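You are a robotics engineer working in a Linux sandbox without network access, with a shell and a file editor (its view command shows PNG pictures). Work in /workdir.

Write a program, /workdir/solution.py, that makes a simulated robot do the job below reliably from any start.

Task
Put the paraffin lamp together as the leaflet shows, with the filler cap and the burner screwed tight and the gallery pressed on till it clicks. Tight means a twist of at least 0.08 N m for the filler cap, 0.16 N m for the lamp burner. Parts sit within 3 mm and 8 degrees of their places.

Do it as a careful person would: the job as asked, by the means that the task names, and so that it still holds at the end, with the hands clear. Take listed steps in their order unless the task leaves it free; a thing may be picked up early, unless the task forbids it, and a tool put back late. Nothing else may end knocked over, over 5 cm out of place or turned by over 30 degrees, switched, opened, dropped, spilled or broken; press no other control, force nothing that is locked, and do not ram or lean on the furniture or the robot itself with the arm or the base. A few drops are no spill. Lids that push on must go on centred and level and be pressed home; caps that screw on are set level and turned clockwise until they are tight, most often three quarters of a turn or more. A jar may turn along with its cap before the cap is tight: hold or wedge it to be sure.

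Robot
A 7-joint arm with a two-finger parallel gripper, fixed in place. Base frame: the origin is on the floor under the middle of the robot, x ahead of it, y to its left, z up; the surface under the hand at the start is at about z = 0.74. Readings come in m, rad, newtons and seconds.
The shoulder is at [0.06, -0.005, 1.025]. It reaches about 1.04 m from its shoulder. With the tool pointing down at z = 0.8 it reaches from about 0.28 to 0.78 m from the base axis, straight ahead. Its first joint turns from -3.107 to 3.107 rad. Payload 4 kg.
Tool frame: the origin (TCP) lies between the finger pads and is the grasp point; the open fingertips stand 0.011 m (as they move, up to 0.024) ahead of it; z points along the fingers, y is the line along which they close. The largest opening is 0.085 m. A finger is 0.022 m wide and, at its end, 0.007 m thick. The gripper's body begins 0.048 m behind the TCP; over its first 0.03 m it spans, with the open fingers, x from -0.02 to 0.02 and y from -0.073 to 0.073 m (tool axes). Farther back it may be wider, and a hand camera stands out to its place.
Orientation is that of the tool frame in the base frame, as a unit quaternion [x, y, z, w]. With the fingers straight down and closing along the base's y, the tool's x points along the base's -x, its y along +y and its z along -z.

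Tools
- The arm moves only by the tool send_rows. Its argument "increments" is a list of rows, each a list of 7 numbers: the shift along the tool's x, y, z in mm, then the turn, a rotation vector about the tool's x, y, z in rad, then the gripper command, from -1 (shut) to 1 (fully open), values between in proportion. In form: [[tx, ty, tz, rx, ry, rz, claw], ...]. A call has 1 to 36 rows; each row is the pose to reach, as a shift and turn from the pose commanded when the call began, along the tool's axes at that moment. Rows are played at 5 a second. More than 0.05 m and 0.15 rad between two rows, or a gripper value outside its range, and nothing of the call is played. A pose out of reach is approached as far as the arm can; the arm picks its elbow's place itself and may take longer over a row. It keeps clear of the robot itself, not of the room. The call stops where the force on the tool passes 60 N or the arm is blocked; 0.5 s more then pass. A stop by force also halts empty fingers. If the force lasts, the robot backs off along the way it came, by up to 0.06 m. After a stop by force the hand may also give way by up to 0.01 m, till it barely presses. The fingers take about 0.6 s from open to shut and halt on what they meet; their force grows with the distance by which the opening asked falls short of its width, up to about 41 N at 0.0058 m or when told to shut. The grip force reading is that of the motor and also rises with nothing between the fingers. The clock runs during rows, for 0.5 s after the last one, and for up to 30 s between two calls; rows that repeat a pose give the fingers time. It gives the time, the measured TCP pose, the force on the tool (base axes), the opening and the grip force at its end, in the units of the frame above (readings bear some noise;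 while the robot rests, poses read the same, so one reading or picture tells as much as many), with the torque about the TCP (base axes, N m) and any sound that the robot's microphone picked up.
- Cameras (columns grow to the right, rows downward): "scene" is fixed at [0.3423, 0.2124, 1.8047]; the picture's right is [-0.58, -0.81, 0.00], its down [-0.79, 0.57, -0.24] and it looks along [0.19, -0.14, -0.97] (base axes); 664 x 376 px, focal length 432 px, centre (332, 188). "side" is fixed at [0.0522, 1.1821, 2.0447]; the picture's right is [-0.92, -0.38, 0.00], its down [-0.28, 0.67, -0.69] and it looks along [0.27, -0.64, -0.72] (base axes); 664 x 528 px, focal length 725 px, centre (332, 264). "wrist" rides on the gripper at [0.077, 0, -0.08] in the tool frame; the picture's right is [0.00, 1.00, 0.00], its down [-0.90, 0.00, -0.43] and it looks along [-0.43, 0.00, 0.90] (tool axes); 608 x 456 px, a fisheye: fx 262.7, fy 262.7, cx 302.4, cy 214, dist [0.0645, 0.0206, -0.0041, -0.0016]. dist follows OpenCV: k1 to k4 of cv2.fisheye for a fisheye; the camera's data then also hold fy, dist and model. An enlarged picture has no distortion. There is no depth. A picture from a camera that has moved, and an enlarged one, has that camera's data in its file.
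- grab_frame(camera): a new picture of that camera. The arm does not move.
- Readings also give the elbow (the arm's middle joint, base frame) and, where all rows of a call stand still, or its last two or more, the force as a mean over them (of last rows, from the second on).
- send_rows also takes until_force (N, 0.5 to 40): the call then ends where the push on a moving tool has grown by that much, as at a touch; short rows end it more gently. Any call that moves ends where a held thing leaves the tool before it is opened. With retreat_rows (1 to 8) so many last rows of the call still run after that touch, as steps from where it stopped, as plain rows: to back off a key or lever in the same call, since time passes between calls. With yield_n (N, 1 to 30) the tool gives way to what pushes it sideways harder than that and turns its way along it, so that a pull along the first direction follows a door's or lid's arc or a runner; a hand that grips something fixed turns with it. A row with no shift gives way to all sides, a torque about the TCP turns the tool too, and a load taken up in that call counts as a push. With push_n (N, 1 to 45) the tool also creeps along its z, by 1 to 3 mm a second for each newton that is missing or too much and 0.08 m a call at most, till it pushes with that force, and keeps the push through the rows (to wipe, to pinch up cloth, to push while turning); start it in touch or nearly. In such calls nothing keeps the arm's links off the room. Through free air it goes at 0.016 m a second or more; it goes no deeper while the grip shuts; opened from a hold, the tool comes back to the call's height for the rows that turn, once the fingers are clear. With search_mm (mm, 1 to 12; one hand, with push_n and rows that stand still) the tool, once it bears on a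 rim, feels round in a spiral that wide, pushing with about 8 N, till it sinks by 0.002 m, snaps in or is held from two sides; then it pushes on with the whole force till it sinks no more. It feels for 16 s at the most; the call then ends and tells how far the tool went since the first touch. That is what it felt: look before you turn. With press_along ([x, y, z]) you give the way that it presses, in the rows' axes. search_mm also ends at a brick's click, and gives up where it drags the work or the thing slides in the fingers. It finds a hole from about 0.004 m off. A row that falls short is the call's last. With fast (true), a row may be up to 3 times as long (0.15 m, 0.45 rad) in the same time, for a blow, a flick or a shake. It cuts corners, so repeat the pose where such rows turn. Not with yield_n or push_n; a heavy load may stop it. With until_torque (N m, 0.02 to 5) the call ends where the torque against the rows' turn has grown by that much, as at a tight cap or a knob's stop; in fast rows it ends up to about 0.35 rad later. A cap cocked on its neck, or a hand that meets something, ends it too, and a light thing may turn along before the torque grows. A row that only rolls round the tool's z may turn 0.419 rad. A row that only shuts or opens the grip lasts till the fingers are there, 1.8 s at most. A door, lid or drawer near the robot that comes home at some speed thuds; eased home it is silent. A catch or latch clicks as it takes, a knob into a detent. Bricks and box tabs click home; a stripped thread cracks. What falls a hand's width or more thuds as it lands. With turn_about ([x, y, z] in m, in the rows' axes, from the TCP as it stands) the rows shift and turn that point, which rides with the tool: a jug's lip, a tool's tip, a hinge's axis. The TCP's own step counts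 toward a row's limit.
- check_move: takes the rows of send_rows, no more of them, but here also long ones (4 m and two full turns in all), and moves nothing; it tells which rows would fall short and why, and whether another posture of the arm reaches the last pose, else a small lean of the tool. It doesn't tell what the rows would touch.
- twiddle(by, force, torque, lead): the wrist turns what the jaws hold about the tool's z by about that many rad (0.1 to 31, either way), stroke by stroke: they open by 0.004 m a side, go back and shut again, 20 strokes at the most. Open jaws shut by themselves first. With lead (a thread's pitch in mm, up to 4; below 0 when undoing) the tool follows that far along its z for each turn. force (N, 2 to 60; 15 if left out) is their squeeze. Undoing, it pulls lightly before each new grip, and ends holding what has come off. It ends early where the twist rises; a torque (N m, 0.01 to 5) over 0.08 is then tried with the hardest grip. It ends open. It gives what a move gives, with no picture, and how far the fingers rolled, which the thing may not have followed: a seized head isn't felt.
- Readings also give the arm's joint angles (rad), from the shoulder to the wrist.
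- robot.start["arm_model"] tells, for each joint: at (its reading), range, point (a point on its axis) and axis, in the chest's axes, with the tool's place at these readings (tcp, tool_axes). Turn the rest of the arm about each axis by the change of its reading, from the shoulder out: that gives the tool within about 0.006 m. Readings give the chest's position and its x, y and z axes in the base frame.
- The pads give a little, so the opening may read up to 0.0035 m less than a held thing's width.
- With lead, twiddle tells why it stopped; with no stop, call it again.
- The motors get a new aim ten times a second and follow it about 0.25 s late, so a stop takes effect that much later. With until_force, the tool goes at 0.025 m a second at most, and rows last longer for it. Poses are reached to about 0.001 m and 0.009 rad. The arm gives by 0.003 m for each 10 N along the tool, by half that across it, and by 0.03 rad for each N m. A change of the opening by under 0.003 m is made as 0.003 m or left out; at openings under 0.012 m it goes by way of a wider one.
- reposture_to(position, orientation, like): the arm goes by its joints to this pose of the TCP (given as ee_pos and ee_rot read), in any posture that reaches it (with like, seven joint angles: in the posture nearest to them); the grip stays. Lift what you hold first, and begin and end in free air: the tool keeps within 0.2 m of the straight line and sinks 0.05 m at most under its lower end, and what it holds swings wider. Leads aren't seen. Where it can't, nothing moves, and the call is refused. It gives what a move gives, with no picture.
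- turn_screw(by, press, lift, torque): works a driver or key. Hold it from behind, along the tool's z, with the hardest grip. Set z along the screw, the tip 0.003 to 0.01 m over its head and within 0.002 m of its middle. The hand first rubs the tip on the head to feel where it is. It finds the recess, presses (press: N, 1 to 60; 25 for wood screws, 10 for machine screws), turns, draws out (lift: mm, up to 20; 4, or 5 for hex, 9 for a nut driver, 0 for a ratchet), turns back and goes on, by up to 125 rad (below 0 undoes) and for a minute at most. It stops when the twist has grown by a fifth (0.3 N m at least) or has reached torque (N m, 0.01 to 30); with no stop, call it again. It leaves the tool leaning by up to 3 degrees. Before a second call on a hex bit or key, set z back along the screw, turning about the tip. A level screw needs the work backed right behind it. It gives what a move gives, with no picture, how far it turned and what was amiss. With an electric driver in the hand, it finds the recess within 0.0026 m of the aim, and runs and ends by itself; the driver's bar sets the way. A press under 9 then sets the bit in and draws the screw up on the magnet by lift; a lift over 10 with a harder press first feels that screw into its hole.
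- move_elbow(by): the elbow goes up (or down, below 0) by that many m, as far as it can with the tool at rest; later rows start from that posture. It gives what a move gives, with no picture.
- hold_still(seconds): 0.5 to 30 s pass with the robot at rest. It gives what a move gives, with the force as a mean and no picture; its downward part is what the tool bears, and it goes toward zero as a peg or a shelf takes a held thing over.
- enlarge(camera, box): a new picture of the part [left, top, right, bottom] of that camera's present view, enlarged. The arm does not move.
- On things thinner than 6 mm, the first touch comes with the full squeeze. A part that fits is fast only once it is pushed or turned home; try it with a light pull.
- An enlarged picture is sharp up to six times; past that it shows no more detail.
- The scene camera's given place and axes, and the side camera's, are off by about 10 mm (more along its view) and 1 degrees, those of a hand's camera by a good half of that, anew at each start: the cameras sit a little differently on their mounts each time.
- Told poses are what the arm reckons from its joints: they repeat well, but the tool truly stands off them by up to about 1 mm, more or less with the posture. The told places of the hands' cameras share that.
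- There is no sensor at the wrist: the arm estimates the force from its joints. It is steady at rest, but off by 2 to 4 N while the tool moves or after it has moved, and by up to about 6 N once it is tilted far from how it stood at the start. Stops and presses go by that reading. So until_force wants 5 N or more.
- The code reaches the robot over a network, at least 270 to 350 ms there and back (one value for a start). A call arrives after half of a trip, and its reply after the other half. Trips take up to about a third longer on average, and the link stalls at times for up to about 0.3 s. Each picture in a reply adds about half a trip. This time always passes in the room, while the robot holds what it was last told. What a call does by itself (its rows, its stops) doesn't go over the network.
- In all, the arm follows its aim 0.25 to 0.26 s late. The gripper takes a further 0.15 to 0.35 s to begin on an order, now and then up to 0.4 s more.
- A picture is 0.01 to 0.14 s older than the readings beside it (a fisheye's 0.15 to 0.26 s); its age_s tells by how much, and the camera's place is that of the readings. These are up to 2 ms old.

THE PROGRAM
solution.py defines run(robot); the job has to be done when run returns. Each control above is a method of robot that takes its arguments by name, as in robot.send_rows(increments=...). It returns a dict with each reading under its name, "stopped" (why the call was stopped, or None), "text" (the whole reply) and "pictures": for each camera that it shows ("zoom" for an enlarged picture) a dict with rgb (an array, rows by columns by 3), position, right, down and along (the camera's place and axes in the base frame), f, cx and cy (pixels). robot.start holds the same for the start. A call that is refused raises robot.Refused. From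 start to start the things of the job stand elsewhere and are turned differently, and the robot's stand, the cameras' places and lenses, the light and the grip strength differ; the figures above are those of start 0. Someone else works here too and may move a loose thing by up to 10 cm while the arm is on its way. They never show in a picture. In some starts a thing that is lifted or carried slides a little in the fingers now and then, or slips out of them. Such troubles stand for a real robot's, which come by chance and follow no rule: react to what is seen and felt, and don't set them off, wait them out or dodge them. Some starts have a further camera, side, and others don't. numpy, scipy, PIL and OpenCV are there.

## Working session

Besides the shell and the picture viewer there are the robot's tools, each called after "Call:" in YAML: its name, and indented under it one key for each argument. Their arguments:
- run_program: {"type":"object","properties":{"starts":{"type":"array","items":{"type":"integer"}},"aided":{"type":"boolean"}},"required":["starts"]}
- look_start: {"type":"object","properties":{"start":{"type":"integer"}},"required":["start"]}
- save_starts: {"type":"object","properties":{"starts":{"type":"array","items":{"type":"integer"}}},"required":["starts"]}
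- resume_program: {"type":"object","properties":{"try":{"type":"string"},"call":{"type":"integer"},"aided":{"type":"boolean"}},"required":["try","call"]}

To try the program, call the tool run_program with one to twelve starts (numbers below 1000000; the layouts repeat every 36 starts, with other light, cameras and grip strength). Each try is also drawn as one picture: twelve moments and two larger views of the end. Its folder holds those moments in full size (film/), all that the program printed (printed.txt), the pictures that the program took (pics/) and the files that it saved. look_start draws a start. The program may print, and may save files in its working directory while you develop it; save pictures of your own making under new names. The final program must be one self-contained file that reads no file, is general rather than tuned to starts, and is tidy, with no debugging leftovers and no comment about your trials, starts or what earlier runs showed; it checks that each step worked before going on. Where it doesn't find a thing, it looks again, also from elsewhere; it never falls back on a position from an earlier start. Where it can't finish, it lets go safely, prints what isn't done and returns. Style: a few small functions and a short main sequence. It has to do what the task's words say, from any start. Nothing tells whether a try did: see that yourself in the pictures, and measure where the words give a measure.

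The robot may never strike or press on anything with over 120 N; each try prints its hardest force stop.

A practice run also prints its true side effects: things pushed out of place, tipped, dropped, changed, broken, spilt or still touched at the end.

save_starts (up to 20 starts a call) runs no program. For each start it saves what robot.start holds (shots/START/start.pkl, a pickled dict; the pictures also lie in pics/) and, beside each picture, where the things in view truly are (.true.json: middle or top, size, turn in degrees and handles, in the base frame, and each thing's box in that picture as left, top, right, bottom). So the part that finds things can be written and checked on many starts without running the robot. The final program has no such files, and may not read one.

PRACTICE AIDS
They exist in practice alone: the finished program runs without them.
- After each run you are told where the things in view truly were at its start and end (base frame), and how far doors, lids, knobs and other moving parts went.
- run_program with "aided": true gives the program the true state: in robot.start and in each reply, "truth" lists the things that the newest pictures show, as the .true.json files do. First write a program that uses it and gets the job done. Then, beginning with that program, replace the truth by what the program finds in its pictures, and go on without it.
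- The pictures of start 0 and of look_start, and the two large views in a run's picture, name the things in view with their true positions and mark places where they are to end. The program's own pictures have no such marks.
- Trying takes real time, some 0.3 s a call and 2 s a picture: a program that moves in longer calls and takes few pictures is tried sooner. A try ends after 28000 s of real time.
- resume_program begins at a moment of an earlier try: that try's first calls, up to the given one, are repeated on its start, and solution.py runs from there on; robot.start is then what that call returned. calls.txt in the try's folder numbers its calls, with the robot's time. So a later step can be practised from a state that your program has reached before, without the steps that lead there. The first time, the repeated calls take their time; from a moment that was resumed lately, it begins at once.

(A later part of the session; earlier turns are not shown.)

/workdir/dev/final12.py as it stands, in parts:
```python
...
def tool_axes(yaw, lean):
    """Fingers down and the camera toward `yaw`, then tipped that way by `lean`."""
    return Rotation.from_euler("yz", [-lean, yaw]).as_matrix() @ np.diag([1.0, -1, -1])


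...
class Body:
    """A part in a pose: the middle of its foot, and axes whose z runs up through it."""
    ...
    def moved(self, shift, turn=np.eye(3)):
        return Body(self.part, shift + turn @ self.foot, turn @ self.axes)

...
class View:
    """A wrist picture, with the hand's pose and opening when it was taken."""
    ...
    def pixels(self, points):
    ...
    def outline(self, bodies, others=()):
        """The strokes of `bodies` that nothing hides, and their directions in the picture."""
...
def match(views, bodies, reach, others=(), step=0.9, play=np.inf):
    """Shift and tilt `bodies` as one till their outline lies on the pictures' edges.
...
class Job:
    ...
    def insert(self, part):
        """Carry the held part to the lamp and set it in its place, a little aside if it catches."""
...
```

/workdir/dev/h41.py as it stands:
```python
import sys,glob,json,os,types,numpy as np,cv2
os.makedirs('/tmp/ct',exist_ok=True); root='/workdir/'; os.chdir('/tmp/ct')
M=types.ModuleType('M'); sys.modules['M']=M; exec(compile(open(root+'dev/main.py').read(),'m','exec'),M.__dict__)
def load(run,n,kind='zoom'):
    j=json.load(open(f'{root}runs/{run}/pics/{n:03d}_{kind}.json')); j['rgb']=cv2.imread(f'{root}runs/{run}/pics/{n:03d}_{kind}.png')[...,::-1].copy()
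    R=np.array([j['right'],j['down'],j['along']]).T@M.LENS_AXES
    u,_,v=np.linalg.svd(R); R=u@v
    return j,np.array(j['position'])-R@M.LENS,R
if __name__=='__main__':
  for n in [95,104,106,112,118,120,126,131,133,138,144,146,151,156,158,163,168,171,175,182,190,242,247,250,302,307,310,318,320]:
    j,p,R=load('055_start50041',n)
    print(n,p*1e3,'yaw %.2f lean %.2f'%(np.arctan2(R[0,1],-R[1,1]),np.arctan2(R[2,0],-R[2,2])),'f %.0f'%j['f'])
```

View /workdir/v/m.png

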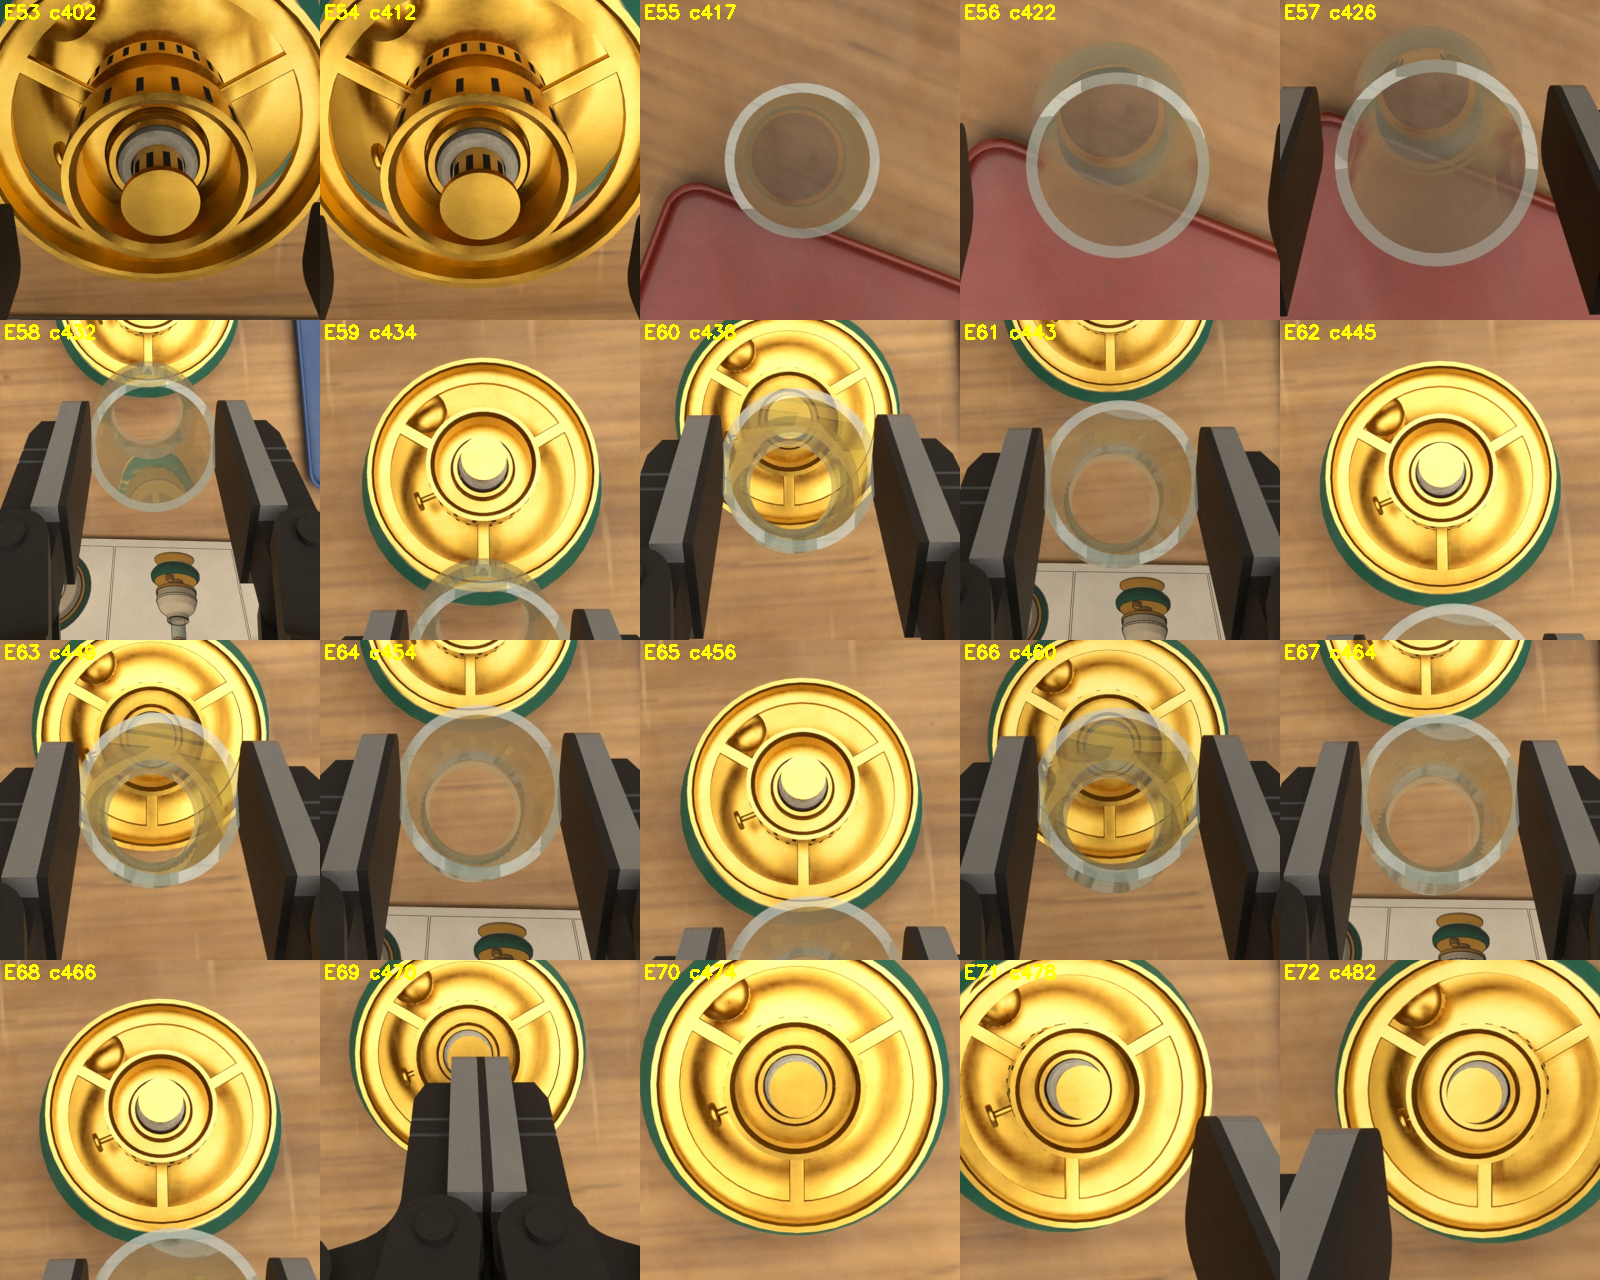

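```bash
cd /workdir && grep -n '#DBG' dev/main.py | cut -c1-330; cp dev/main.py solution.py
```

```text
14:import pickle, time, sys  #DBG
15:np.set_printoptions(precision=2, suppress=True, linewidth=200)  #DBG
16:LOG = open('log.txt', 'w')  #DBG
17:def log(*a): print(*[round(x, 2) if isinstance(x, float) else x for x in a], file=LOG, flush=True)  #DBG
302:    log('  spot', part.name, max(found, key=lambda f: f[1])[0].foot * 1e3, np.array([f[1] for f in found]))  #DBG
363:        self.n = 0  #DBG
368:        self.last = reply  #DBG
369:        if 'heard' in reply['text']: log('  HEARD', [l for l in reply['text'].splitlines() if 'heard' in l])  #DBG
394:            log('   move', p * 1e3, goal[3:], 'err', (self.p - p) * 1e3, 'rot', Rotation.from_matrix(self.R @ tool_axes(*pose[3:]).T).as_rotvec() * 1e3, 'F', self.last['ft_force'], 'q', np.array(self.last['joint angles']), 'w', self.width * 1e3, (self.stopped or '')[:150], how or '')  #DBG
416:        log('   jaws', width * 1e3, self.width * 1e3, self.last['finger_force'], self.last['ft_force'])  #DBG
446:        self.truth = reply.get('truth')  #DBG
447:        self.n += 1; name = f'{self.n:03d}_{sys._getframe(1).f_code.co_name}_{bodies[0].part.name if bodies else ""}'.replace(' ', '_')  #DBG
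448:        pickle.dump(dict(pic={k: v for k, v in picture.items() if k != 'rgb'}, p=self.p, R=self.R, trim=self.trim, truth=self.truth, w=self.width, yaw=self.yaw, lean=self.lean, bodies=[(b.part.name, b.foot, b.axes) for b in bodies]), open(name + '.pkl', 'wb'))  #DBG
449:        cv2.imwrite(name + '.png', picture['rgb'][..., ::-1])  #DBG
453:def things(tr):  #DBG
454:    return {t['name'].replace('green lamp ', ''): t for t in (tr['things'] if isinstance(tr, dict) else tr or [])}  #DBG
455:def tr(arm, part):  #DBG
456:    t = things(arm.truth).get(part.name)  #DBG
457:    return f"| true {t['centre']} foot {t['foot_top_z'][0]} yaw {t['yaw']} tilt {t['tilt']}" if t else ''  #DBG
534:            log('cal', rough.foot * 1e3, found.foot * 1e3, score)  #DBG
541:        log('trim', np.r_[trim, fount.foot] * 1e3, 'res', misfit * 1e3, tr(arm, FOUNT))  #DBG
551:        log('  neck', self.filler * 1e3, score)  #DBG
567:        log('  lamp', (fount.foot - self.lamp) * 1e3, score, tr(self.arm, FOUNT))  #DBG
571:            log('  RELOCATED', self.lamp * 1e3)  #DBG
584:            log('  sits', (body.foot - want.foot) * 1e3, 'top', (body.top - want.top) * 1e3, 'tilt', np.degrees(np.arccos(min(1, body.axes[2, 2]))), score, tr(arm, part), tr(arm, FOUNT))  #DBG
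589:        log('  UNSEATED')  #DBG
611:        log('  over', body.foot * 1e3, score, tr(self.arm, part))  #DBG
619:        log('  pose', yaw - azimuth(body.foot), lean, 'gap', clearance(grasp_point(body, yaw, lean), tool_axes(yaw, lean), opening(part), self.others(part)) * 1e3)  #DBG
632:        log('  hover', body.foot * 1e3, score)  #DBG
636:            log('  last', body.foot * 1e3, score, 'y', ((body.top - arm.p) @ arm.R)[1] * 1e3, tr(arm, part))  #DBG
640:            log('  NOGRASP', (arm.p - grasp_point(body, yaw, lean)) * 1e3, arm.width * 1e3)  #DBG
652:            log('  LOST', self.arm.width * 1e3)  #DBG
665:        was = self.held  #DBG
668:        log('  hold', 'top', self.held.top * 1e3, 'd', (self.held.top - was.top) * 1e3, 'tilt', np.degrees(self.held.axes[:, 2] - was.axes[:, 2]), score, 'w', arm.width * 1e3, tr(arm, part))  #DBG
681:        log('  LOWER', (self.carried()[0].foot - foot) * 1e3, bool(arm.stopped))  #DBG
698:            log('  PUTBACK')  #DBG
707:            log('  chimney top', (glass.top - self.home(CHIMNEY).top) * 1e3, score, tr(self.arm, CHIMNEY))  #DBG
727:                log('  BLOCKED')  #DBG
745:            log('  TWIDDLE', sunk / PITCH / MM * 2 * np.pi, 'yaw', arm.yaw - yaw, 'err', (arm.p - p) * 1e3, arm.stopped)  #DBG
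754:            log('  tighten', yaw + swing / 2 - arm.yaw, 'err', (arm.p - p) * 1e3, arm.last['moment'], arm.last['ft_force'], (arm.stopped or '')[:60])  #DBG
768:            log('  PRESS', depth, (arm.p - touch) * 1e3, arm.width * 1e3, (arm.stopped or '')[:60])  #DBG
793:            log('==', part.name, self.arm.last['clock'], time.process_time())  #DBG
815:    log('END', job.arm.last['clock'], time.process_time())  #DBG
```

Call:
run_program:
  starts: [60047]
  aided: true

```text
start 60047: the program ran to its end; ended at 886 s after 421 calls; force stops 0; side effects: none; picture: runs/071_start60047/film.png
truly, at the start (base frame, m): green lamp fount middle [0.69, -0.04, 0.804], turned 90.0 degrees; wick sleeve middle [0.73, -0.23, 0.771], turned 90.0 degrees; flame spreader middle [0.65, -0.225, 0.765], turned 90.0 degrees; shade ring middle [0.716, 0.184, 0.749], turned 91.0 degrees; glass chimney middle [0.804, 0.304, 0.805], turned -165.0 degrees; white lamp shade middle [0.598, 0.276, 0.787], turned 91.0 degrees; smoke cap middle [0.57, -0.23, 0.759], turned 90.0 degrees; filler cap middle [0.711, -0.305, 0.751], turned 41.0 degrees; lamp burner middle [0.65, -0.346, 0.769], turned 90.0 degrees; chimney gallery middle [0.57, -0.345, 0.754], turned 180.0 degrees; lamp leaflet middle [0.388, -0.09, 0.873], turned 85.0 degrees
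truly, at the end (base frame, m): green lamp fount middle [0.692, -0.037, 0.804], turned 79.0 degrees; wick sleeve middle [0.692, -0.037, 0.843], turned 100.0 degrees; flame spreader middle [0.692, -0.037, 0.869], turned 107.0 degrees; shade ring middle [0.692, -0.038, 0.85], turned 57.0 degrees; glass chimney middle [0.692, -0.037, 0.927], turned 164.0 degrees; white lamp shade middle [0.693, -0.038, 0.891], turned 61.0 degrees; smoke cap middle [0.692, -0.037, 0.998], turned 111.0 degrees; filler cap middle [0.731, -0.01, 0.824], turned 43.0 degrees; lamp burner middle [0.69, -0.032, 0.842], turned -71.0 degrees; chimney gallery middle [0.692, -0.037, 0.867], turned -149.0 degrees; lamp leaflet middle [0.388, -0.09, 0.873], turned 85.0 degrees; blue lamp tray middle [0.65, -0.285, 0.752], turned 90.0 degrees; red lamp tray middle [0.657, 0.231, 0.745], turned 91.0 degrees
truly, parts that move: barrel pump handle turns from 0 (shut) to 40 (open) degrees: -0 at the start, -0 to -0 on the way, -0 at the end
The lamp is assembled.
```

```bash
cd /workdir && cat runs/070_start60047/pics/432_zoom.json; echo; sed -n '368,432p' runs/070_start60047/calls.txt | tr '\n' '|'; grep -n -A45 '== glass' runs/071_start60047/log.txt | cut -c1-330
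cat > solution.py <<'E'
import numpy as np
def run(robot):
    s=robot.start
    print(s['text'][:900])
    r=robot.grab_frame(camera='wrist')
    print(r['ee_pos'],r['ee_rot'],r['grip_width'],r['finger_force'],r['ft_force'])
    tr=r['truth']
    for t in (tr['things'] if isinstance(tr,dict) else tr):
        if 'chimney' in t['name'] or 'fount' in t['name'] or 'spreader' in t['name']: print(t)
E
```

```text
{"position": [0.646, -0.0326, 1.1303], "right": [-0.0569, -0.9983, -0.0042], "down": [-0.9968, 0.0571, -0.0559], "along": [0.056, 0.001, -0.9985], "f": 785.3, "cx": 268.1, "cy": 32.3, "age_s": 0.189}
368 805.5 s enlarge|369 807.3 s send_rows|370 809.9 s send_rows|371 811.0 s send_rows|372 812.3 s hold_still|373 812.6 s enlarge|374 814.4 s send_rows|375 815.5 s send_rows|376 816.8 s send_rows|377 818.1 s hold_still|378 818.5 s enlarge|379 821.5 s send_rows|380 822.8 s hold_still|381 823.1 s enlarge|382 825.5 s send_rows|383 826.5 s send_rows|384 828.2 s send_rows|385 831.0 s send_rows|386 832.3 s hold_still|387 832.7 s enlarge|388 834.6 s hold_still|389 834.9 s enlarge|390 837.0 s send_rows|391 839.6 s send_rows|392 840.9 s hold_still|393 841.2 s enlarge|394 844.2 s send_rows|395 845.3 s send_rows|396 846.7 s send_rows|397 848.0 s hold_still|398 848.4 s enlarge|399 850.5 s hold_still|400 850.8 s enlarge|401 853.0 s send_rows|402 856.3 s send_rows|403 857.6 s hold_still|404 858.0 s enlarge|405 861.5 s send_rows|406 862.7 s send_rows|407 864.0 s hold_still|408 864.4 s enlarge|409 866.4 s hold_still|410 866.8 s enlarge|411 868.9 s send_rows|412 872.4 s send_rows|413 873.8 s hold_still|414 874.3 s enlarge|415 877.9 s send_rows|416 879.1 s send_rows|417 880.4 s hold_still|418 880.8 s enlarge|419 883.0 s hold_still|420 883.4 s enlarge|421 885.6 s send_rows|422 887.9 s send_rows|423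 889.2 s hold_still|424 889.6 s enlarge|425 891.2 s send_rows|426 892.5 s send_rows|427 893.8 s hold_still|428 894.1 s enlarge|429 895.4 s send_rows|430 897.2 s send_rows|431 898.5 s hold_still|432 898.9 s enlarge|267:== glass chimney 701.7 53.33
268-   move [691.96 -37.36 928.11] [-0.06  0.  ] err [-0.26 -0.04  0.49] rot [-2.12 -3.94 -2.9 ] F [2.9, 1.3, -1.1] q [-0.05  0.87  0.04  0.88 -0.03  1.39  0.01] w 66.4  
269-   move [778.07 294.21 928.11] [0.39 0.5 ] err [ 0.23 -1.01 -0.11] rot [-0.69  3.48  1.66] F [1.9, 0.3, -1.3] q [ 0.36  0.89 -0.05  0.97  0.06  0.79 -0.02] w 66.4  
270-   move [778.07 294.21 921.4 ] [0.39 0.5 ] err [-0.47  0.29 -0.9 ] rot [-0.69  3.48  1.66] F [1.4, -0.7, -1.3] q [ 0.36  0.9  -0.05  0.98  0.06  0.77 -0.03] w 66.4  {'until_force': 10}
271-  over [804.53 304.43 739.3 ] 0.82 | true [0.804, 0.304, 0.805] foot 0.74 yaw -165.0 tilt 0
272-  pose 0.0 0.5 gap 119.17
273-   jaws 50.0 50.5 0.0 [1.5, -0.6, -1.1]
274-   move [798.07 301.78 921.21] [0.39 0.5 ] err [0.23 0.42 0.49] rot [-0.32  1.58  1.56] F [1.3, -1.4, -3.6] q [ 0.37  0.96 -0.05  0.85  0.05  0.84 -0.02] w 50.5  
275-   move [798.07 301.78 910.08] [0.39 0.5 ] err [-0.27  0.22 -0.48] rot [-0.32  1.58  1.56] F [2.5, -0.8, -1.7] q [ 0.37  0.97 -0.05  0.87  0.05  0.81 -0.02] w 50.5  {'until_force': 10}
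276-  hover [804.3  304.32 739.71] 0.78
277-   move [797.84 301.67 865.48] [0.39 0.5 ] err [-0.44  0.13 -0.48] rot [-0.32  1.58  1.56] F [1.9, -2.8, -0.3] q [ 0.37  1.01 -0.05  0.93  0.06  0.7  -0.03] w 50.5  {'until_force': 10}
278-  last [804.49 304.3  739.71] 0.77 y 0.44 | true [0.804, 0.304, 0.805] foot 0.74 yaw -165.0 tilt 0
279-   jaws 0.0 35.6 44.3 [1.5, -2.3, 0.0]
280-   move [797.75 301.72 900.4 ] [0.39 0.5 ] err [-0.65  0.28 -2.1 ] rot [-0.32  1.58  1.56] F [2.4, 0.0, -4.3] q [ 0.37  0.98 -0.05  0.89  0.05  0.78 -0.02] w 35.6  
281-   move [ 797.69  301.75 1023.7 ] [0.39 0.5 ] err [-0.99 -0.05 -1.8 ] rot [-0.69  3.48  1.66] F [2.1, 0.3, -4.5] q [ 0.37  0.92 -0.05  0.6   0.05  1.12 -0.01] w 35.6  
282-   move [ 619.12  -32.92 1023.7 ] [-0.06  0.5 ] err [-0.52  0.02  0.6 ] rot [ 4.1  -0.87  2.09] F [0.5, -1.1, -0.7] q [-0.04  0.3   0.04  1.7  -0.04  0.64  0.04] w 35.1  
283-  hold top [ 7.04 -0.09 -0.49] d [-1.5  -0.06 -0.12] tilt [1.54 0.06 0.87] 0.67 w 35.1 | true [0.625, -0.033, 0.963] foot 0.898 yaw 165.0 tilt 0
284-  lamp [ 0.25 -0.23  0.  ] 0.87 | true [0.692, -0.037, 0.804] foot 0.74 yaw 79.0 tilt 0
285-   move [ 686.23  -37.28 1024.13] [-0.06  0.53] err [-0.33  0.18 -0.73] rot [1.22 2.83 1.08] F [0.9, -0.5, -0.7] q [-0.04  0.44  0.04  1.51 -0.04  0.67  0.04] w 35.1  
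286-   move [686.23 -37.28 990.03] [-0.06  0.53] err [ 0.07 -0.32 11.17] rot [1.22 2.83 1.08] F [2.0, -1.6, -1.2] q [-0.04  0.46  0.04  1.55 -0.04  0.61  0.04] w 35.1 stopped in row 13: the force on the tool changed by as much as was asked; the commanded pose now lies on the row's line, as far along as the tool got {'until_force
287-  LOWER [-0.29 -0.16 14.15] True
288-  hold top [ 6.98 -0.11 -0.44] d [-0.06 -0.01  0.05] tilt [-0.07 -0.42 -0.04] 0.82 w 35.1 | true [0.694, -0.038, 0.941] foot 0.875 yaw 165.0 tilt 2
289-  BLOCKED
290-   move [ 686.23  -37.28 1024.13] [-0.06  0.53] err [-0.13  0.88  0.07] rot [ 2.38 -5.45  3.54] F [2.2, -0.2, -3.1] q [-0.04  0.43  0.04  1.51 -0.04  0.66  0.04] w 35.1  
291-   move [ 620.93  -32.48 1024.21] [-0.06  0.53] err [-0.23  0.28 -0.41] rot [-0.75 -2.37 -7.31] F [1.9, -0.3, -1.9] q [-0.02  0.29  0.04  1.73 -0.02  0.59  0.01] w 35.1  
292-  hold top [ 7.23 -0.07 -0.88] d [ 0.25  0.04 -0.43] tilt [-1.71  0.25 -0.96] 0.7 w 35.1 | true [0.629, -0.033, 0.963] foot 0.897 yaw 164.0 tilt 2
293-  lamp [-0.19 -0.    0.  ] 0.87 | true [0.692, -0.037, 0.804] foot 0.74 yaw 79.0 tilt 0
294-   move [ 685.95  -36.89 1023.91] [-0.06  0.49] err [-0.65  0.09 -0.61] rot [-2.12 -9.79  0.93] F [3.6, -0.7, -1.8] q [-0.03  0.45  0.04  1.48 -0.03  0.71  0.03] w 35.1  
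295-   move [685.95 -36.89 989.81] [-0.06  0.49] err [-0.45  0.29 -0.31] rot [-3.76  0.45  0.42] F [1.7, -0.1, -2.4] q [-0.03  0.48  0.04  1.53 -0.03  0.63  0.03] w 35.1  {'until_force': 7}
296-   move [685.95 -36.89 983.81] [-0.06  0.49] err [0.15 0.19 2.99] rot [-1.82  0.39  0.91] F [2.6, 0.7, 2.8] q [-0.04  0.49  0.04  1.53 -0.04  0.62  0.03] w 35.1  {'until_force': 6}
297-  LOWER [ 0.11 -0.04 -0.01] False
298-  hold top [ 7.07 -0.08 -0.72] d [-0.15 -0.01  0.16] tilt [-0.02  0.13 -0.01] 0.81 w 35.1 | true [0.692, -0.037, 0.927] foot 0.862 yaw 164.0 tilt 0
299-   jaws 50.0 50.0 0.0 [3.1, 0.8, -1.4]
300-   move [ 685.98  -36.84 1036.8 ] [-0.06  0.49] err [-0.28  0.24 -0.5 ] rot [-3.76  0.45  0.42] F [2.9, 0.1, -1.6] q [-0.03  0.44  0.04  1.44 -0.03  0.76  0.02] w 50.0  
301-  sits [-0.01 -0.31  0.02] top [ 0.34 -0.1   0.02] tilt 0.18 0.88 | true [0.692, -0.037, 0.927] foot 0.862 yaw 164.0 tilt 0 | true [0.692, -0.037, 0.804] foot 0.74 yaw 79.0 tilt 0
302-== white lamp shade 764.8 58.91
303-   move [ 601.6   278.32 1033.01] [0.47 0.8 ] err [-0.1   0.48 -0.71] rot [-1.54 -0.71 -4.4 ] F [2.4, -0.4, -1.9] q [ 0.44  0.31 -0.04  1.86  0.12  0.17 -0.11] w 50.0  
304-   move [601.6  278.32 919.51] [0.47 0.8 ] err [ 0.5   0.48 -0.61] rot [-1.21  1.27 -6.01] F [-0.1, -2.0, -2.5] q [ 0.51  0.51  0.05  2.02  0.11 -0.19 -0.12] w 50.0  {'until_force': 10}
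305-  over [597.91 276.   742.88] 1.0 | true [0.598, 0.276, 0.787] foot 0.744 yaw 91.0 tilt 0
306-  pose 0.0 0.8 gap 191.63
307-   jaws 71.0 71.3 0.0 [-0.2, -2.3, -2.2]
308-   move [590.   271.94 919.35] [0.47 0.8 ] err [ 0.2   0.46 -0.65] rot [ 2.23 -0.6  -2.45] F [1.4, -1.6, -1.9] q [ 0.51  0.49  0.05  2.06  0.1  -0.21 -0.12] w 71.3  
309-   move [590.   271.94 865.42] [0.47 0.8 ] err [ 0.1   0.36 -0.82] rot [ 1.01 -0.09 -5.43] F [2.0, -1.7, -1.8] q [ 0.52  0.62  0.07  2.1   0.09 -0.38 -0.11] w 71.3  {'until_force': 10}
310-  hover [597.99 276.13 743.17] 1.0
311-   move [590.08 272.06 839.71] [0.47 0.8 ] err [ 0.42  0.44 -0.41] rot [-1.21  1.27 -6.01] F [3.3, -2.1, -2.6] q [ 0.53  0.69  0.07  2.11  0.08 -0.45 -0.1 ] w 71.3  {'until_force': 10}
312-  last [598.28 276.13 743.17] 0.98 y 0.35 | true [0.598, 0.276, 0.787] foot 0.744 yaw 91.0 tilt 0
```

Call:
resume_program:
  try: "070_start60047"
  call: 387
  aided: true

```text
start 60047: the program crashed; ended at 834 s after 1 calls; force stops 0; side effects: lamp chimney is still touched; picture: runs/072_start60047/film.png
truly, at the start (base frame, m): green lamp fount middle [0.69, -0.04, 0.804], turned 90.0 degrees; wick sleeve middle [0.73, -0.23, 0.771], turned 90.0 degrees; flame spreader middle [0.65, -0.225, 0.765], turned 90.0 degrees; shade ring middle [0.716, 0.184, 0.749], turned 91.0 degrees; glass chimney middle [0.804, 0.304, 0.805], turned -165.0 degrees; white lamp shade middle [0.598, 0.276, 0.787], turned 91.0 degrees; smoke cap middle [0.57, -0.23, 0.759], turned 90.0 degrees; filler cap middle [0.711, -0.305, 0.751], turned 41.0 degrees; lamp burner middle [0.65, -0.346, 0.769], turned 90.0 degrees; chimney gallery middle [0.57, -0.345, 0.754], turned 180.0 degrees; lamp leaflet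 middle [0.388, -0.09, 0.873], turned 85.0 degrees
truly, at the end (base frame, m): green lamp fount middle [0.689, -0.037, 0.804], turned 81.0 degrees; wick sleeve middle [0.69, -0.037, 0.843], turned 103.0 degrees; flame spreader middle [0.69, -0.037, 0.869], turned 107.0 degrees; shade ring middle [0.689, -0.037, 0.85], turned 57.0 degrees; glass chimney middle [0.621, -0.032, 0.938], turned 161.0 degrees; white lamp shade middle [0.598, 0.276, 0.787], turned 91.0 degrees; smoke cap middle [0.57, -0.23, 0.759], turned 90.0 degrees; filler cap middle [0.728, -0.009, 0.824], turned 32.0 degrees; lamp burner middle [0.687, -0.032, 0.842], turned -72.0 degrees; chimney gallery middle [0.689, -0.037, 0.867], turned -143.0 degrees; lamp leaflet middle [0.388, -0.09, 0.873], turned 85.0 degrees; blue lamp tray middle [0.65, -0.285, 0.752], turned 90.0 degrees; red lamp tray middle [0.657, 0.231, 0.745], turned 91.0 degrees
truly, parts that move: barrel pump handle turns from 0 (shut) to 40 (open) degrees: -0 at the start, -0 to -0 on the way, -0 at the end
2.99 times; it has an f, cx and cy of its own
Traceback (most recent call last):
  File "solution.py", line 6, in run
    print(r['ee_pos'],r['ee_rot'],r['grip_width'],r['finger_force'],r['ft_force'])
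          ~^^^^^^^^^^
KeyError: 'ee_pos'
```

Call:
resume_program:
  try: "070_start60047"
  call: 390
  aided: true

```text
start 60047: the program crashed; ended at 838 s after 1 calls; force stops 0; side effects: lamp chimney is still touched; picture: runs/073_start60047/film.png
truly, at the start (base frame, m): green lamp fount middle [0.69, -0.04, 0.804], turned 90.0 degrees; wick sleeve middle [0.73, -0.23, 0.771], turned 90.0 degrees; flame spreader middle [0.65, -0.225, 0.765], turned 90.0 degrees; shade ring middle [0.716, 0.184, 0.749], turned 91.0 degrees; glass chimney middle [0.804, 0.304, 0.805], turned -165.0 degrees; white lamp shade middle [0.598, 0.276, 0.787], turned 91.0 degrees; smoke cap middle [0.57, -0.23, 0.759], turned 90.0 degrees; filler cap middle [0.711, -0.305, 0.751], turned 41.0 degrees; lamp burner middle [0.65, -0.346, 0.769], turned 90.0 degrees; chimney gallery middle [0.57, -0.345, 0.754], turned 180.0 degrees; lamp leaflet middle [0.388, -0.09, 0.873], turned 85.0 degrees
truly, at the end (base frame, m): green lamp fount middle [0.689, -0.037, 0.804], turned 81.0 degrees; wick sleeve middle [0.69, -0.037, 0.843], turned 103.0 degrees; flame spreader middle [0.69, -0.037, 0.87], turned 112.0 degrees; shade ring middle [0.689, -0.037, 0.85], turned 57.0 degrees; glass chimney middle [0.675, -0.037, 0.956], turned 160.0 degrees; white lamp shade middle [0.598, 0.276, 0.787], turned 91.0 degrees; smoke cap middle [0.57, -0.23, 0.759], turned 90.0 degrees; filler cap middle [0.728, -0.009, 0.824], turned 32.0 degrees; lamp burner middle [0.687, -0.032, 0.842], turned -72.0 degrees; chimney gallery middle [0.689, -0.037, 0.867], turned -143.0 degrees; lamp leaflet middle [0.388, -0.09, 0.873], turned 85.0 degrees; blue lamp tray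 middle [0.65, -0.285, 0.752], turned 90.0 degrees; red lamp tray middle [0.657, 0.231, 0.745], turned 91.0 degrees
clock: 837.0
ee_pos: [0.6819, -0.0371, 1.0402]
ee_rot: [0.966, -0.027, 0.255, 0.008]
ft_force: [0.7, -0.1, -3.4]
moment: [-0.03, 0.51, -0.07]
grip_width: 0.0348
finger_force: 43.6
joint angles: [-0.033, 0.419, 0.045, 1.475, -0.035, 0.731, 0.033]
elbow: [0.231, -0.011, 1.4089]
joints allow a turn about the tool's z of: [3.84, -3.84]
chest position: [-0.0003, -0.0002, 1.0247]
chest axes: [[1.0, 0.0, 0.0001], [0.0, 1.0, 0.0], [-0.0001, 0.0, 1.0]]
Traceback (most recent call last):
  File "solution.py", line 6, in run
    print(r['ee_pos'],r['ee_rot'],r['grip_width'],r['finger_force'],r['ft_force'])
          ~^^^^^^^^^^
KeyError: 'ee_pos'
```

Call:
resume_program:
  try: "070_start60047"
  call: 391
  aided: true

```text
start 60047: the program crashed; ended at 840 s after 1 calls; force stops 0; side effects: lamp chimney is still touched; picture: runs/074_start60047/film.png
truly, at the start (base frame, m): green lamp fount middle [0.69, -0.04, 0.804], turned 90.0 degrees; wick sleeve middle [0.73, -0.23, 0.771], turned 90.0 degrees; flame spreader middle [0.65, -0.225, 0.765], turned 90.0 degrees; shade ring middle [0.716, 0.184, 0.749], turned 91.0 degrees; glass chimney middle [0.804, 0.304, 0.805], turned -165.0 degrees; white lamp shade middle [0.598, 0.276, 0.787], turned 91.0 degrees; smoke cap middle [0.57, -0.23, 0.759], turned 90.0 degrees; filler cap middle [0.711, -0.305, 0.751], turned 41.0 degrees; lamp burner middle [0.65, -0.346, 0.769], turned 90.0 degrees; chimney gallery middle [0.57, -0.345, 0.754], turned 180.0 degrees; lamp leaflet middle [0.388, -0.09, 0.873], turned 85.0 degrees
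truly, at the end (base frame, m): green lamp fount middle [0.689, -0.037, 0.804], turned 81.0 degrees; wick sleeve middle [0.69, -0.037, 0.843], turned 103.0 degrees; flame spreader middle [0.69, -0.037, 0.87], turned 116.0 degrees; shade ring middle [0.689, -0.037, 0.85], turned 57.0 degrees; glass chimney middle [0.674, -0.037, 0.943], turned 160.0 degrees; white lamp shade middle [0.598, 0.276, 0.787], turned 91.0 degrees; smoke cap middle [0.57, -0.23, 0.759], turned 90.0 degrees; filler cap middle [0.728, -0.009, 0.824], turned 32.0 degrees; lamp burner middle [0.687, -0.032, 0.842], turned -72.0 degrees; chimney gallery middle [0.689, -0.037, 0.867], turned -143.0 degrees; lamp leaflet middle [0.388, -0.09, 0.873], turned 85.0 degrees; blue lamp tray middle [0.65, -0.285, 0.752], turned 90.0 degrees; red lamp tray middle [0.657, 0.231, 0.745], turned 91.0 degrees
clock: 839.6
ee_pos: [0.6817, -0.0372, 1.0269]
ee_rot: [0.965, -0.027, 0.26, 0.008]
ft_force: [2.3, -0.7, 0.7]
moment: [0.05, 0.46, 0.15]
grip_width: 0.0348
finger_force: 43.4
joint angles: [-0.035, 0.424, 0.042, 1.517, -0.035, 0.674, 0.035]
elbow: [0.233, -0.011, 1.4079]
joints allow a turn about the tool's z of: [3.84, -3.84]
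chest position: [-0.0002, -0.0002, 1.0247]
chest axes: [[1.0, 0.0, 0.0], [0.0, 1.0, 0.0], [0.0, 0.0, 1.0]]
stopped in row 9: the force on the tool changed by as much as was asked; the commanded pose now lies on the row's line, as far along as the tool got
Traceback (most recent call last):
  File "solution.py", line 6, in run
    print(r['ee_pos'],r['ee_rot'],r['grip_width'],r['finger_force'],r['ft_force'])
          ~^^^^^^^^^^
KeyError: 'ee_pos'
```

```bash
cd /workdir && cat > solution.py <<'E'
import numpy as np
def run(robot):
    s=robot.hold_still(seconds=0.5)
    print(s['ee_pos'],s['ee_rot'],s['grip_width'])
    r=robot.grab_frame(camera='wrist')
    tr=r['truth']
    for t in (tr['things'] if isinstance(tr,dict) else tr):
        if 'glass' in t['name']: print(t)
E
cat dev/holdsc.py; ls dev; grep -h '  spot' runs/*/log.txt | wc -l
```

```text
import glob,re,collections,numpy as np,os,sys
air=collections.defaultdict(list); low=collections.defaultdict(list)
for f in sorted(glob.glob('/workdir/runs/*/log.txt')):
    run=f.split('/')[3]
    if run<sys.argv[1]: continue
    part=None; prev=''
    for l in open(f):
        if l.startswith('=='): part=' '.join(l.split()[1:-2])
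        m=re.match(r'\s+hold top .* tilt \[.*?\] ([-\d.]+) w',l)
        if m: (low if 'LOWER' in prev else air)[part].append((float(m.group(1)),run))
        if 'HEARD' not in l: prev=l
for name,d in (('air',air),('lowered',low)):
    for p,v in d.items():
        v.sort(); print(name,p,len(v),v[:3],'median',v[len(v)//2][0])
base0.py
cal0.py
cal1.py
cal2.py
cal3.py
calres.pkl
calres.py
caltest.py
cov.py
det1.py
e1.py
e2.py
e3.py
e4.py
ends.py
exp_press.py
exp_tw.py
extra.py
faults.py
final10.py
final11.py
final12.py
final7.py
final8.py
final9.py
fing.py
glass.py
glass2.py
h21.py
h39.py
h39b.py
h39c.py
h41.py
h41b.py
holdsc.py
kin.py
l3.py
lib.py
lowers.py
m2.npy
main.py
main1.py
main10.py
main11.py
main12.py
main2.py
main3.py
main4.py
main5.py
main6.py
main7.py
main8.py
main9.py
margins.py
mont.py
neck.py
obs.pkl
off.py
offs.py
probe.py
probe2.py
probe3.py
prof.py
prof2.py
retry.py
rolls.py
rz.py
s1.py
s2.py
s3.py
scores.py
shp.py
slides.py
solution_prev.py
spk.py
strip_pics.py
sumlog.py
t1.py
t2.py
t3.py
t4.py
t5.py
t6.py
tray.py
tray2.py
trims.pkl
twist.py
vis0.py
vis1.py
x1.py
x2.py
1476
```

Call:
resume_program:
  try: "070_start60047"
  call: 387
  aided: true

```text
start 60047: the program ran to its end; ended at 835 s after 2 calls; force stops 0; side effects: lamp chimney is still touched; picture: runs/075_start60047/film.png
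truly, at the start (base frame, m): green lamp fount middle [0.69, -0.04, 0.804], turned 90.0 degrees; wick sleeve middle [0.73, -0.23, 0.771], turned 90.0 degrees; flame spreader middle [0.65, -0.225, 0.765], turned 90.0 degrees; shade ring middle [0.716, 0.184, 0.749], turned 91.0 degrees; glass chimney middle [0.804, 0.304, 0.805], turned -165.0 degrees; white lamp shade middle [0.598, 0.276, 0.787], turned 91.0 degrees; smoke cap middle [0.57, -0.23, 0.759], turned 90.0 degrees; filler cap middle [0.711, -0.305, 0.751], turned 41.0 degrees; lamp burner middle [0.65, -0.346, 0.769], turned 90.0 degrees; chimney gallery middle [0.57, -0.345, 0.754], turned 180.0 degrees; lamp leaflet middle [0.388, -0.09, 0.873], turned 85.0 degrees
truly, at the end (base frame, m): green lamp fount middle [0.689, -0.037, 0.804], turned 81.0 degrees; wick sleeve middle [0.69, -0.037, 0.843], turned 103.0 degrees; flame spreader middle [0.69, -0.037, 0.869], turned 107.0 degrees; shade ring middle [0.689, -0.037, 0.85], turned 57.0 degrees; glass chimney middle [0.621, -0.032, 0.938], turned 161.0 degrees; white lamp shade middle [0.598, 0.276, 0.787], turned 91.0 degrees; smoke cap middle [0.57, -0.23, 0.759], turned 90.0 degrees; filler cap middle [0.728, -0.009, 0.824], turned 32.0 degrees; lamp burner middle [0.687, -0.032, 0.842], turned -72.0 degrees; chimney gallery middle [0.689, -0.037, 0.867], turned -143.0 degrees; lamp leaflet middle [0.388, -0.09, 0.873], turned 85.0 degrees; blue lamp tray middle [0.65, -0.285, 0.752], turned 90.0 degrees; red lamp tray middle [0.657, 0.231, 0.745], turned 91.0 degrees
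[0.6169, -0.0322, 1.0228] [0.968, -0.028, 0.248, 0.006] 0.0348
{'name': 'glass chimney', 'centre': [0.621, -0.032, 0.938], 'size': [0.051, 0.051, 0.13], 'yaw': 161.0, 'tilt': 2, 'foot_top_z': [0.872, 1.004]}
```

Call:
resume_program:
  try: "070_start60047"
  call: 398
  aided: true

```text
start 60047: the program ran to its end; ended at 851 s after 2 calls; force stops 0; side effects: lamp chimney is still touched; picture: runs/076_start60047/film.png
truly, at the start (base frame, m): green lamp fount middle [0.69, -0.04, 0.804], turned 90.0 degrees; wick sleeve middle [0.73, -0.23, 0.771], turned 90.0 degrees; flame spreader middle [0.65, -0.225, 0.765], turned 90.0 degrees; shade ring middle [0.716, 0.184, 0.749], turned 91.0 degrees; glass chimney middle [0.804, 0.304, 0.805], turned -165.0 degrees; white lamp shade middle [0.598, 0.276, 0.787], turned 91.0 degrees; smoke cap middle [0.57, -0.23, 0.759], turned 90.0 degrees; filler cap middle [0.711, -0.305, 0.751], turned 41.0 degrees; lamp burner middle [0.65, -0.346, 0.769], turned 90.0 degrees; chimney gallery middle [0.57, -0.345, 0.754], turned 180.0 degrees; lamp leaflet middle [0.388, -0.09, 0.873], turned 85.0 degrees
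truly, at the end (base frame, m): green lamp fount middle [0.689, -0.037, 0.804], turned 81.0 degrees; wick sleeve middle [0.69, -0.037, 0.843], turned 103.0 degrees; flame spreader middle [0.69, -0.037, 0.869], turned 116.0 degrees; shade ring middle [0.689, -0.037, 0.85], turned 57.0 degrees; glass chimney middle [0.604, -0.033, 0.964], turned 159.0 degrees; white lamp shade middle [0.598, 0.276, 0.787], turned 91.0 degrees; smoke cap middle [0.57, -0.23, 0.759], turned 90.0 degrees; filler cap middle [0.728, -0.009, 0.824], turned 32.0 degrees; lamp burner middle [0.687, -0.032, 0.842], turned -72.0 degrees; chimney gallery middle [0.689, -0.037, 0.867], turned -143.0 degrees; lamp leaflet middle [0.388, -0.09, 0.873], turned 85.0 degrees; blue lamp tray middle [0.65, -0.285, 0.752], turned 90.0 degrees; red lamp tray middle [0.657, 0.231, 0.745], turned 91.0 degrees
[0.6181, -0.0338, 1.0471] [0.974, -0.032, 0.222, 0.007] 0.0348
{'name': 'glass chimney', 'centre': [0.604, -0.033, 0.964], 'size': [0.051, 0.051, 0.13], 'yaw': 159.0, 'tilt': 18, 'foot_top_z': [0.892, 1.036]}
```

```bash
cd /workdir && cp dev/final12.py solution.py && grep '^trim' runs/071_start60047/log.txt; cat dev/h41b.py | head -50; ls runs/071_start60047 | grep -i chimney | head -20; cat dev/slides.py; python3 dev/slides.py 2>&1 | tail -30
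```

```text
trim [ -6.26  -3.31  11.26  -6.88  -1.69  -5.33 690.1  -40.28 739.51] res 0.34 | true [0.69, -0.04, 0.804] foot 0.74 yaw 90.0 tilt 0
import sys; sys.path.insert(0,'/workdir/dev')
from h41 import *
trim=np.array([-3.27,-5.11,0.03,-1.86,1.53,-9.74])*1e-3
def chain(top,centre_y):
    R0=M.tool_axes(0,0); held=M.Body(M.CAP,np.zeros(3),np.diag([1.,-1,-1])); held.foot=np.array(top)*1e-3-held.axes[:,2]*M.CAP.height
    tiles=[]
    for n in [104,112,118,126,131,138,144,151,156,163,168,175,182]:
        j,p,R=load('055_start50041',n)
        v=M.View(j,types.SimpleNamespace(p=p,R=R,width=0.0226,trim=trim))
        b,s=M.match([v],[held.moved(p,R)],(4,0.1,12,0.1,10),[],step=1.1,play=(5,5,40,10,10))
        held=b.moved(-p).moved(np.zeros(3),R.T)
        print(n,held.top*1e3,np.degrees(held.axes[:2,2]),'%.2f'%s)
        im=j['rgb'].copy()
        for q in v.pixels(v.outline([b])[0]): cv2.circle(im,tuple(np.int32(q)),2,(0,255,255),-1)
        tiles.append(cv2.resize(im,(380,380),interpolation=cv2.INTER_AREA))
    return tiles
t=chain((-1.65,2.14,16.42),0); print(); chain((-1.0,0.1,16.42),0)
cv2.imwrite('/workdir/v/h41.png',np.vstack([np.hstack(t[:4]),np.hstack(t[4:8])])[...,::-1])
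059_pick_chimney_gallery.pkl
059_pick_chimney_gallery.png
060_grip_chimney_gallery.pkl
060_grip_chimney_gallery.png
061_grip_chimney_gallery.pkl
061_grip_chimney_gallery.png
062_check_hold_chimney_gallery.pkl
062_check_hold_chimney_gallery.png
064_check_hold_chimney_gallery.pkl
064_check_hold_chimney_gallery.png
065_sits_chimney_gallery.pkl
065_sits_chimney_gallery.png
066_sits_chimney_gallery.pkl
066_sits_chimney_gallery.png
067_pick_glass_chimney.pkl
067_pick_glass_chimney.png
068_grip_glass_chimney.pkl
068_grip_glass_chimney.png
069_grip_glass_chimney.pkl
069_grip_glass_chimney.png
import sys,re,glob,numpy as np
def nums(s): return [float(x) for x in re.findall(r'-?\d+\.?\d*(?:e-?\d+)?',s)]
for run in sorted(sum([glob.glob('/workdir/runs/'+a) for a in sys.argv[1:]],[])):
    out=[]; ff=0; part=''; st=''
    for l in open(run+'/log.txt'):
        k=l.split()[0]; h=l.split('|')[0]
        if k=='==': part=''.join(w[:3] for w in l.split()[1:-2][-2:])
        if k=='jaws' and l.split()[1]=='0.0': ff=max(ff,nums(l)[2]); st='a'
        if k=='LOWER': st='b'
        if k=='hold':
            n=nums(h[h.index('top'):])
            if np.linalg.norm(n[3:6])>1.5: out.append(f'{part}.{st}({n[3]:.1f},{n[5]:.1f})')
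            st='c'
        if k=='LOST': out.append(f'{part}.LOST')
    if out: print(run.split('/')[-1].replace('start',''),f'F{ff:.0f}',*out)
```

```bash
cd /workdir && cat dev/h41.py | head -30; cat > dev/h47.py <<'E'
import sys,json,types,cv2,numpy as np
sys.path.insert(0,'/workdir/dev')
import importlib
M=importlib.import_module(sys.argv[1] if len(sys.argv)>1 else 'final12')
np.set_printoptions(precision=2,suppress=True,linewidth=200)
trim=np.array([-6.26,-3.31,11.26,-6.88,-1.69,-5.33])*1e-3
RUN='/workdir/runs/070_start60047/pics/'
j0=json.load(open(RUN+'432_zoom.json'))
R0=M.Rotation.from_quat([0.968,-0.028,0.248,0.006]).as_matrix(); p0=np.array([0.6169,-0.0322,1.0228])
A0=np.array([j0['right'],j0['down'],j0['along']])@R0; e0=(np.array(j0['position'])-p0)@R0
def load(n):
    j=json.load(open(RUN+f'{n}_zoom.json')); j['rgb']=cv2.imread(RUN+f'{n}_zoom.png')[...,::-1].copy()
    A=np.array([j['right'],j['down'],j['along']]); U,_,V=np.linalg.svd(A.T@M.LENS_AXES); R=U@V
    p=np.array(j['position'])-R@M.LENS
    return M.View(j,types.SimpleNamespace(p=p,R=R,width=0.0348,trim=trim))
def draw(v,b,S=400):
    im=v.picture['rgb'].copy()
    for q in v.pixels(v.outline([b])[0]): cv2.circle(im,tuple(np.int32(q)),2,(0,255,255),-1)
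    return cv2.resize(im,(S,S),interpolation=cv2.INTER_AREA)
if __name__=='__main__':
    print(A0,e0)
    v=load(426); print(v.p)
    body=M.match([v],[M.Body(M.CHIMNEY,np.array([.8045,.3043,.7397]))],(3,3,0,0,0))[0]
    yaw=np.arctan2(v.R[0,1],-v.R[1,1])
    g=M.Body(M.CHIMNEY,body.foot-v.p,M.tool_axes(yaw,0)*[1,-1,-1]).moved(np.zeros(3),v.R.T); g.foot[1]=0
    print('gripped',g.top*1e3)
    held=g; tiles=[]
    for n in (432,438,443,449,454,460,464):
        v=load(n)
        res=[M.match([v],[h.moved(v.p,v.R)],(4,0.1,30,0.1,10),[],step=1.1,play=(5,5,40,10,10)) for h in {g,held}]
        b,s=max(res,key=lambda f:f[1]); 
        if s>M.LIKELY: held=b.moved(-v.p).moved(np.zeros(3),v.R.T)
        print(n,v.p*1e3,'top',b.top*1e3,'mid',(b.top+b.foot)*500,'tilt',np.degrees(b.axes[:2,2]),'%.2f'%s)
        tiles.append(draw(v,b))
    cv2.imwrite('/workdir/v/m.png',np.vstack([np.hstack(tiles[:4]),np.hstack(tiles[4:]+[tiles[0]*0])])[...,::-1])
E
python3 dev/h47.py; python3 dev/slides.py '0[3-7]*' 2>&1 | tail -50
```

```text
import sys,glob,json,os,types,numpy as np,cv2
os.makedirs('/tmp/ct',exist_ok=True); root='/workdir/'; os.chdir('/tmp/ct')
M=types.ModuleType('M'); sys.modules['M']=M; exec(compile(open(root+'dev/main.py').read(),'m','exec'),M.__dict__)
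def load(run,n,kind='zoom'):
    j=json.load(open(f'{root}runs/{run}/pics/{n:03d}_{kind}.json')); j['rgb']=cv2.imread(f'{root}runs/{run}/pics/{n:03d}_{kind}.png')[...,::-1].copy()
    R=np.array([j['right'],j['down'],j['along']]).T@M.LENS_AXES
    u,_,v=np.linalg.svd(R); R=u@v
    return j,np.array(j['position'])-R@M.LENS,R
if __name__=='__main__':
  for n in [95,104,106,112,118,120,126,131,133,138,144,146,151,156,158,163,168,171,175,182,190,242,247,250,302,307,310,318,320]:
    j,p,R=load('055_start50041',n)
    print(n,p*1e3,'yaw %.2f lean %.2f'%(np.arctan2(R[0,1],-R[1,1]),np.arctan2(R[2,0],-R[2,2])),'f %.0f'%j['f'])
[[-0.    1.    0.  ]
 [-0.9   0.   -0.43]
 [-0.43 -0.    0.9 ]] [ 0.08 -0.   -0.08]
[0.8  0.3  0.87]
gripped [ 7.2  -0.12 -0.01]
432 [ 617.13  -30.5  1023.1 ] top [ 623.66  -30.85 1026.84] mid [623.87 -30.61 961.84] tilt [-0.19 -0.21] 0.44
438 [ 681.97  -35.14 1027.17] top [ 688.94  -35.52 1007.38] mid [692.61 -36.27 942.49] tilt [-3.23  0.66] 0.62
443 [ 618.27  -31.9  1047.73] top [ 623.75  -32.13 1026.81] mid [620.6  -32.42 961.89] tilt [2.78 0.26] 0.55
449 [ 683.27  -35.14 1027.49] top [ 689.6   -35.4  1006.88] mid [688.18 -35.48 941.9 ] tilt [1.26 0.07] 0.68
454 [ 616.35  -30.56 1048.27] top [ 623.26  -30.96 1027.66] mid [622.86 -31.05 962.66] tilt [0.35 0.07] 0.48
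460 [ 683.6   -35.65 1027.39] top [ 690.62  -35.98 1006.72] mid [693.58 -35.49 941.79] tilt [-2.61 -0.43] 0.69
464 [ 617.1   -32.76 1048.68] top [ 623.36  -33.18 1027.82] mid [622.24 -32.93 962.83] tilt [ 0.98 -0.23] 0.58
030_200 F27 wicsle.a(0.2,4.1)
030_202 F45 wicsle.a(-0.4,6.8) glachi.a(-1.0,-1.2)
030_204 F33 wicsle.a(0.0,-1.9) wicsle.b(-0.9,1.3)
030_205 F40 filcap.a(1.1,-1.6)
030_209 F34 flaspr.b(-1.0,1.3)
030_210 F32 sharin.LOST
Traceback (most recent call last):
  File "/workdir/dev/slides.py", line 5, in <module>
    for l in open(run+'/log.txt'):
             ~~~~^^^^^^^^^^^^^^^^
FileNotFoundError: [Errno 2] No such file or directory: '/workdir/runs/031_start205/log.txt'
```

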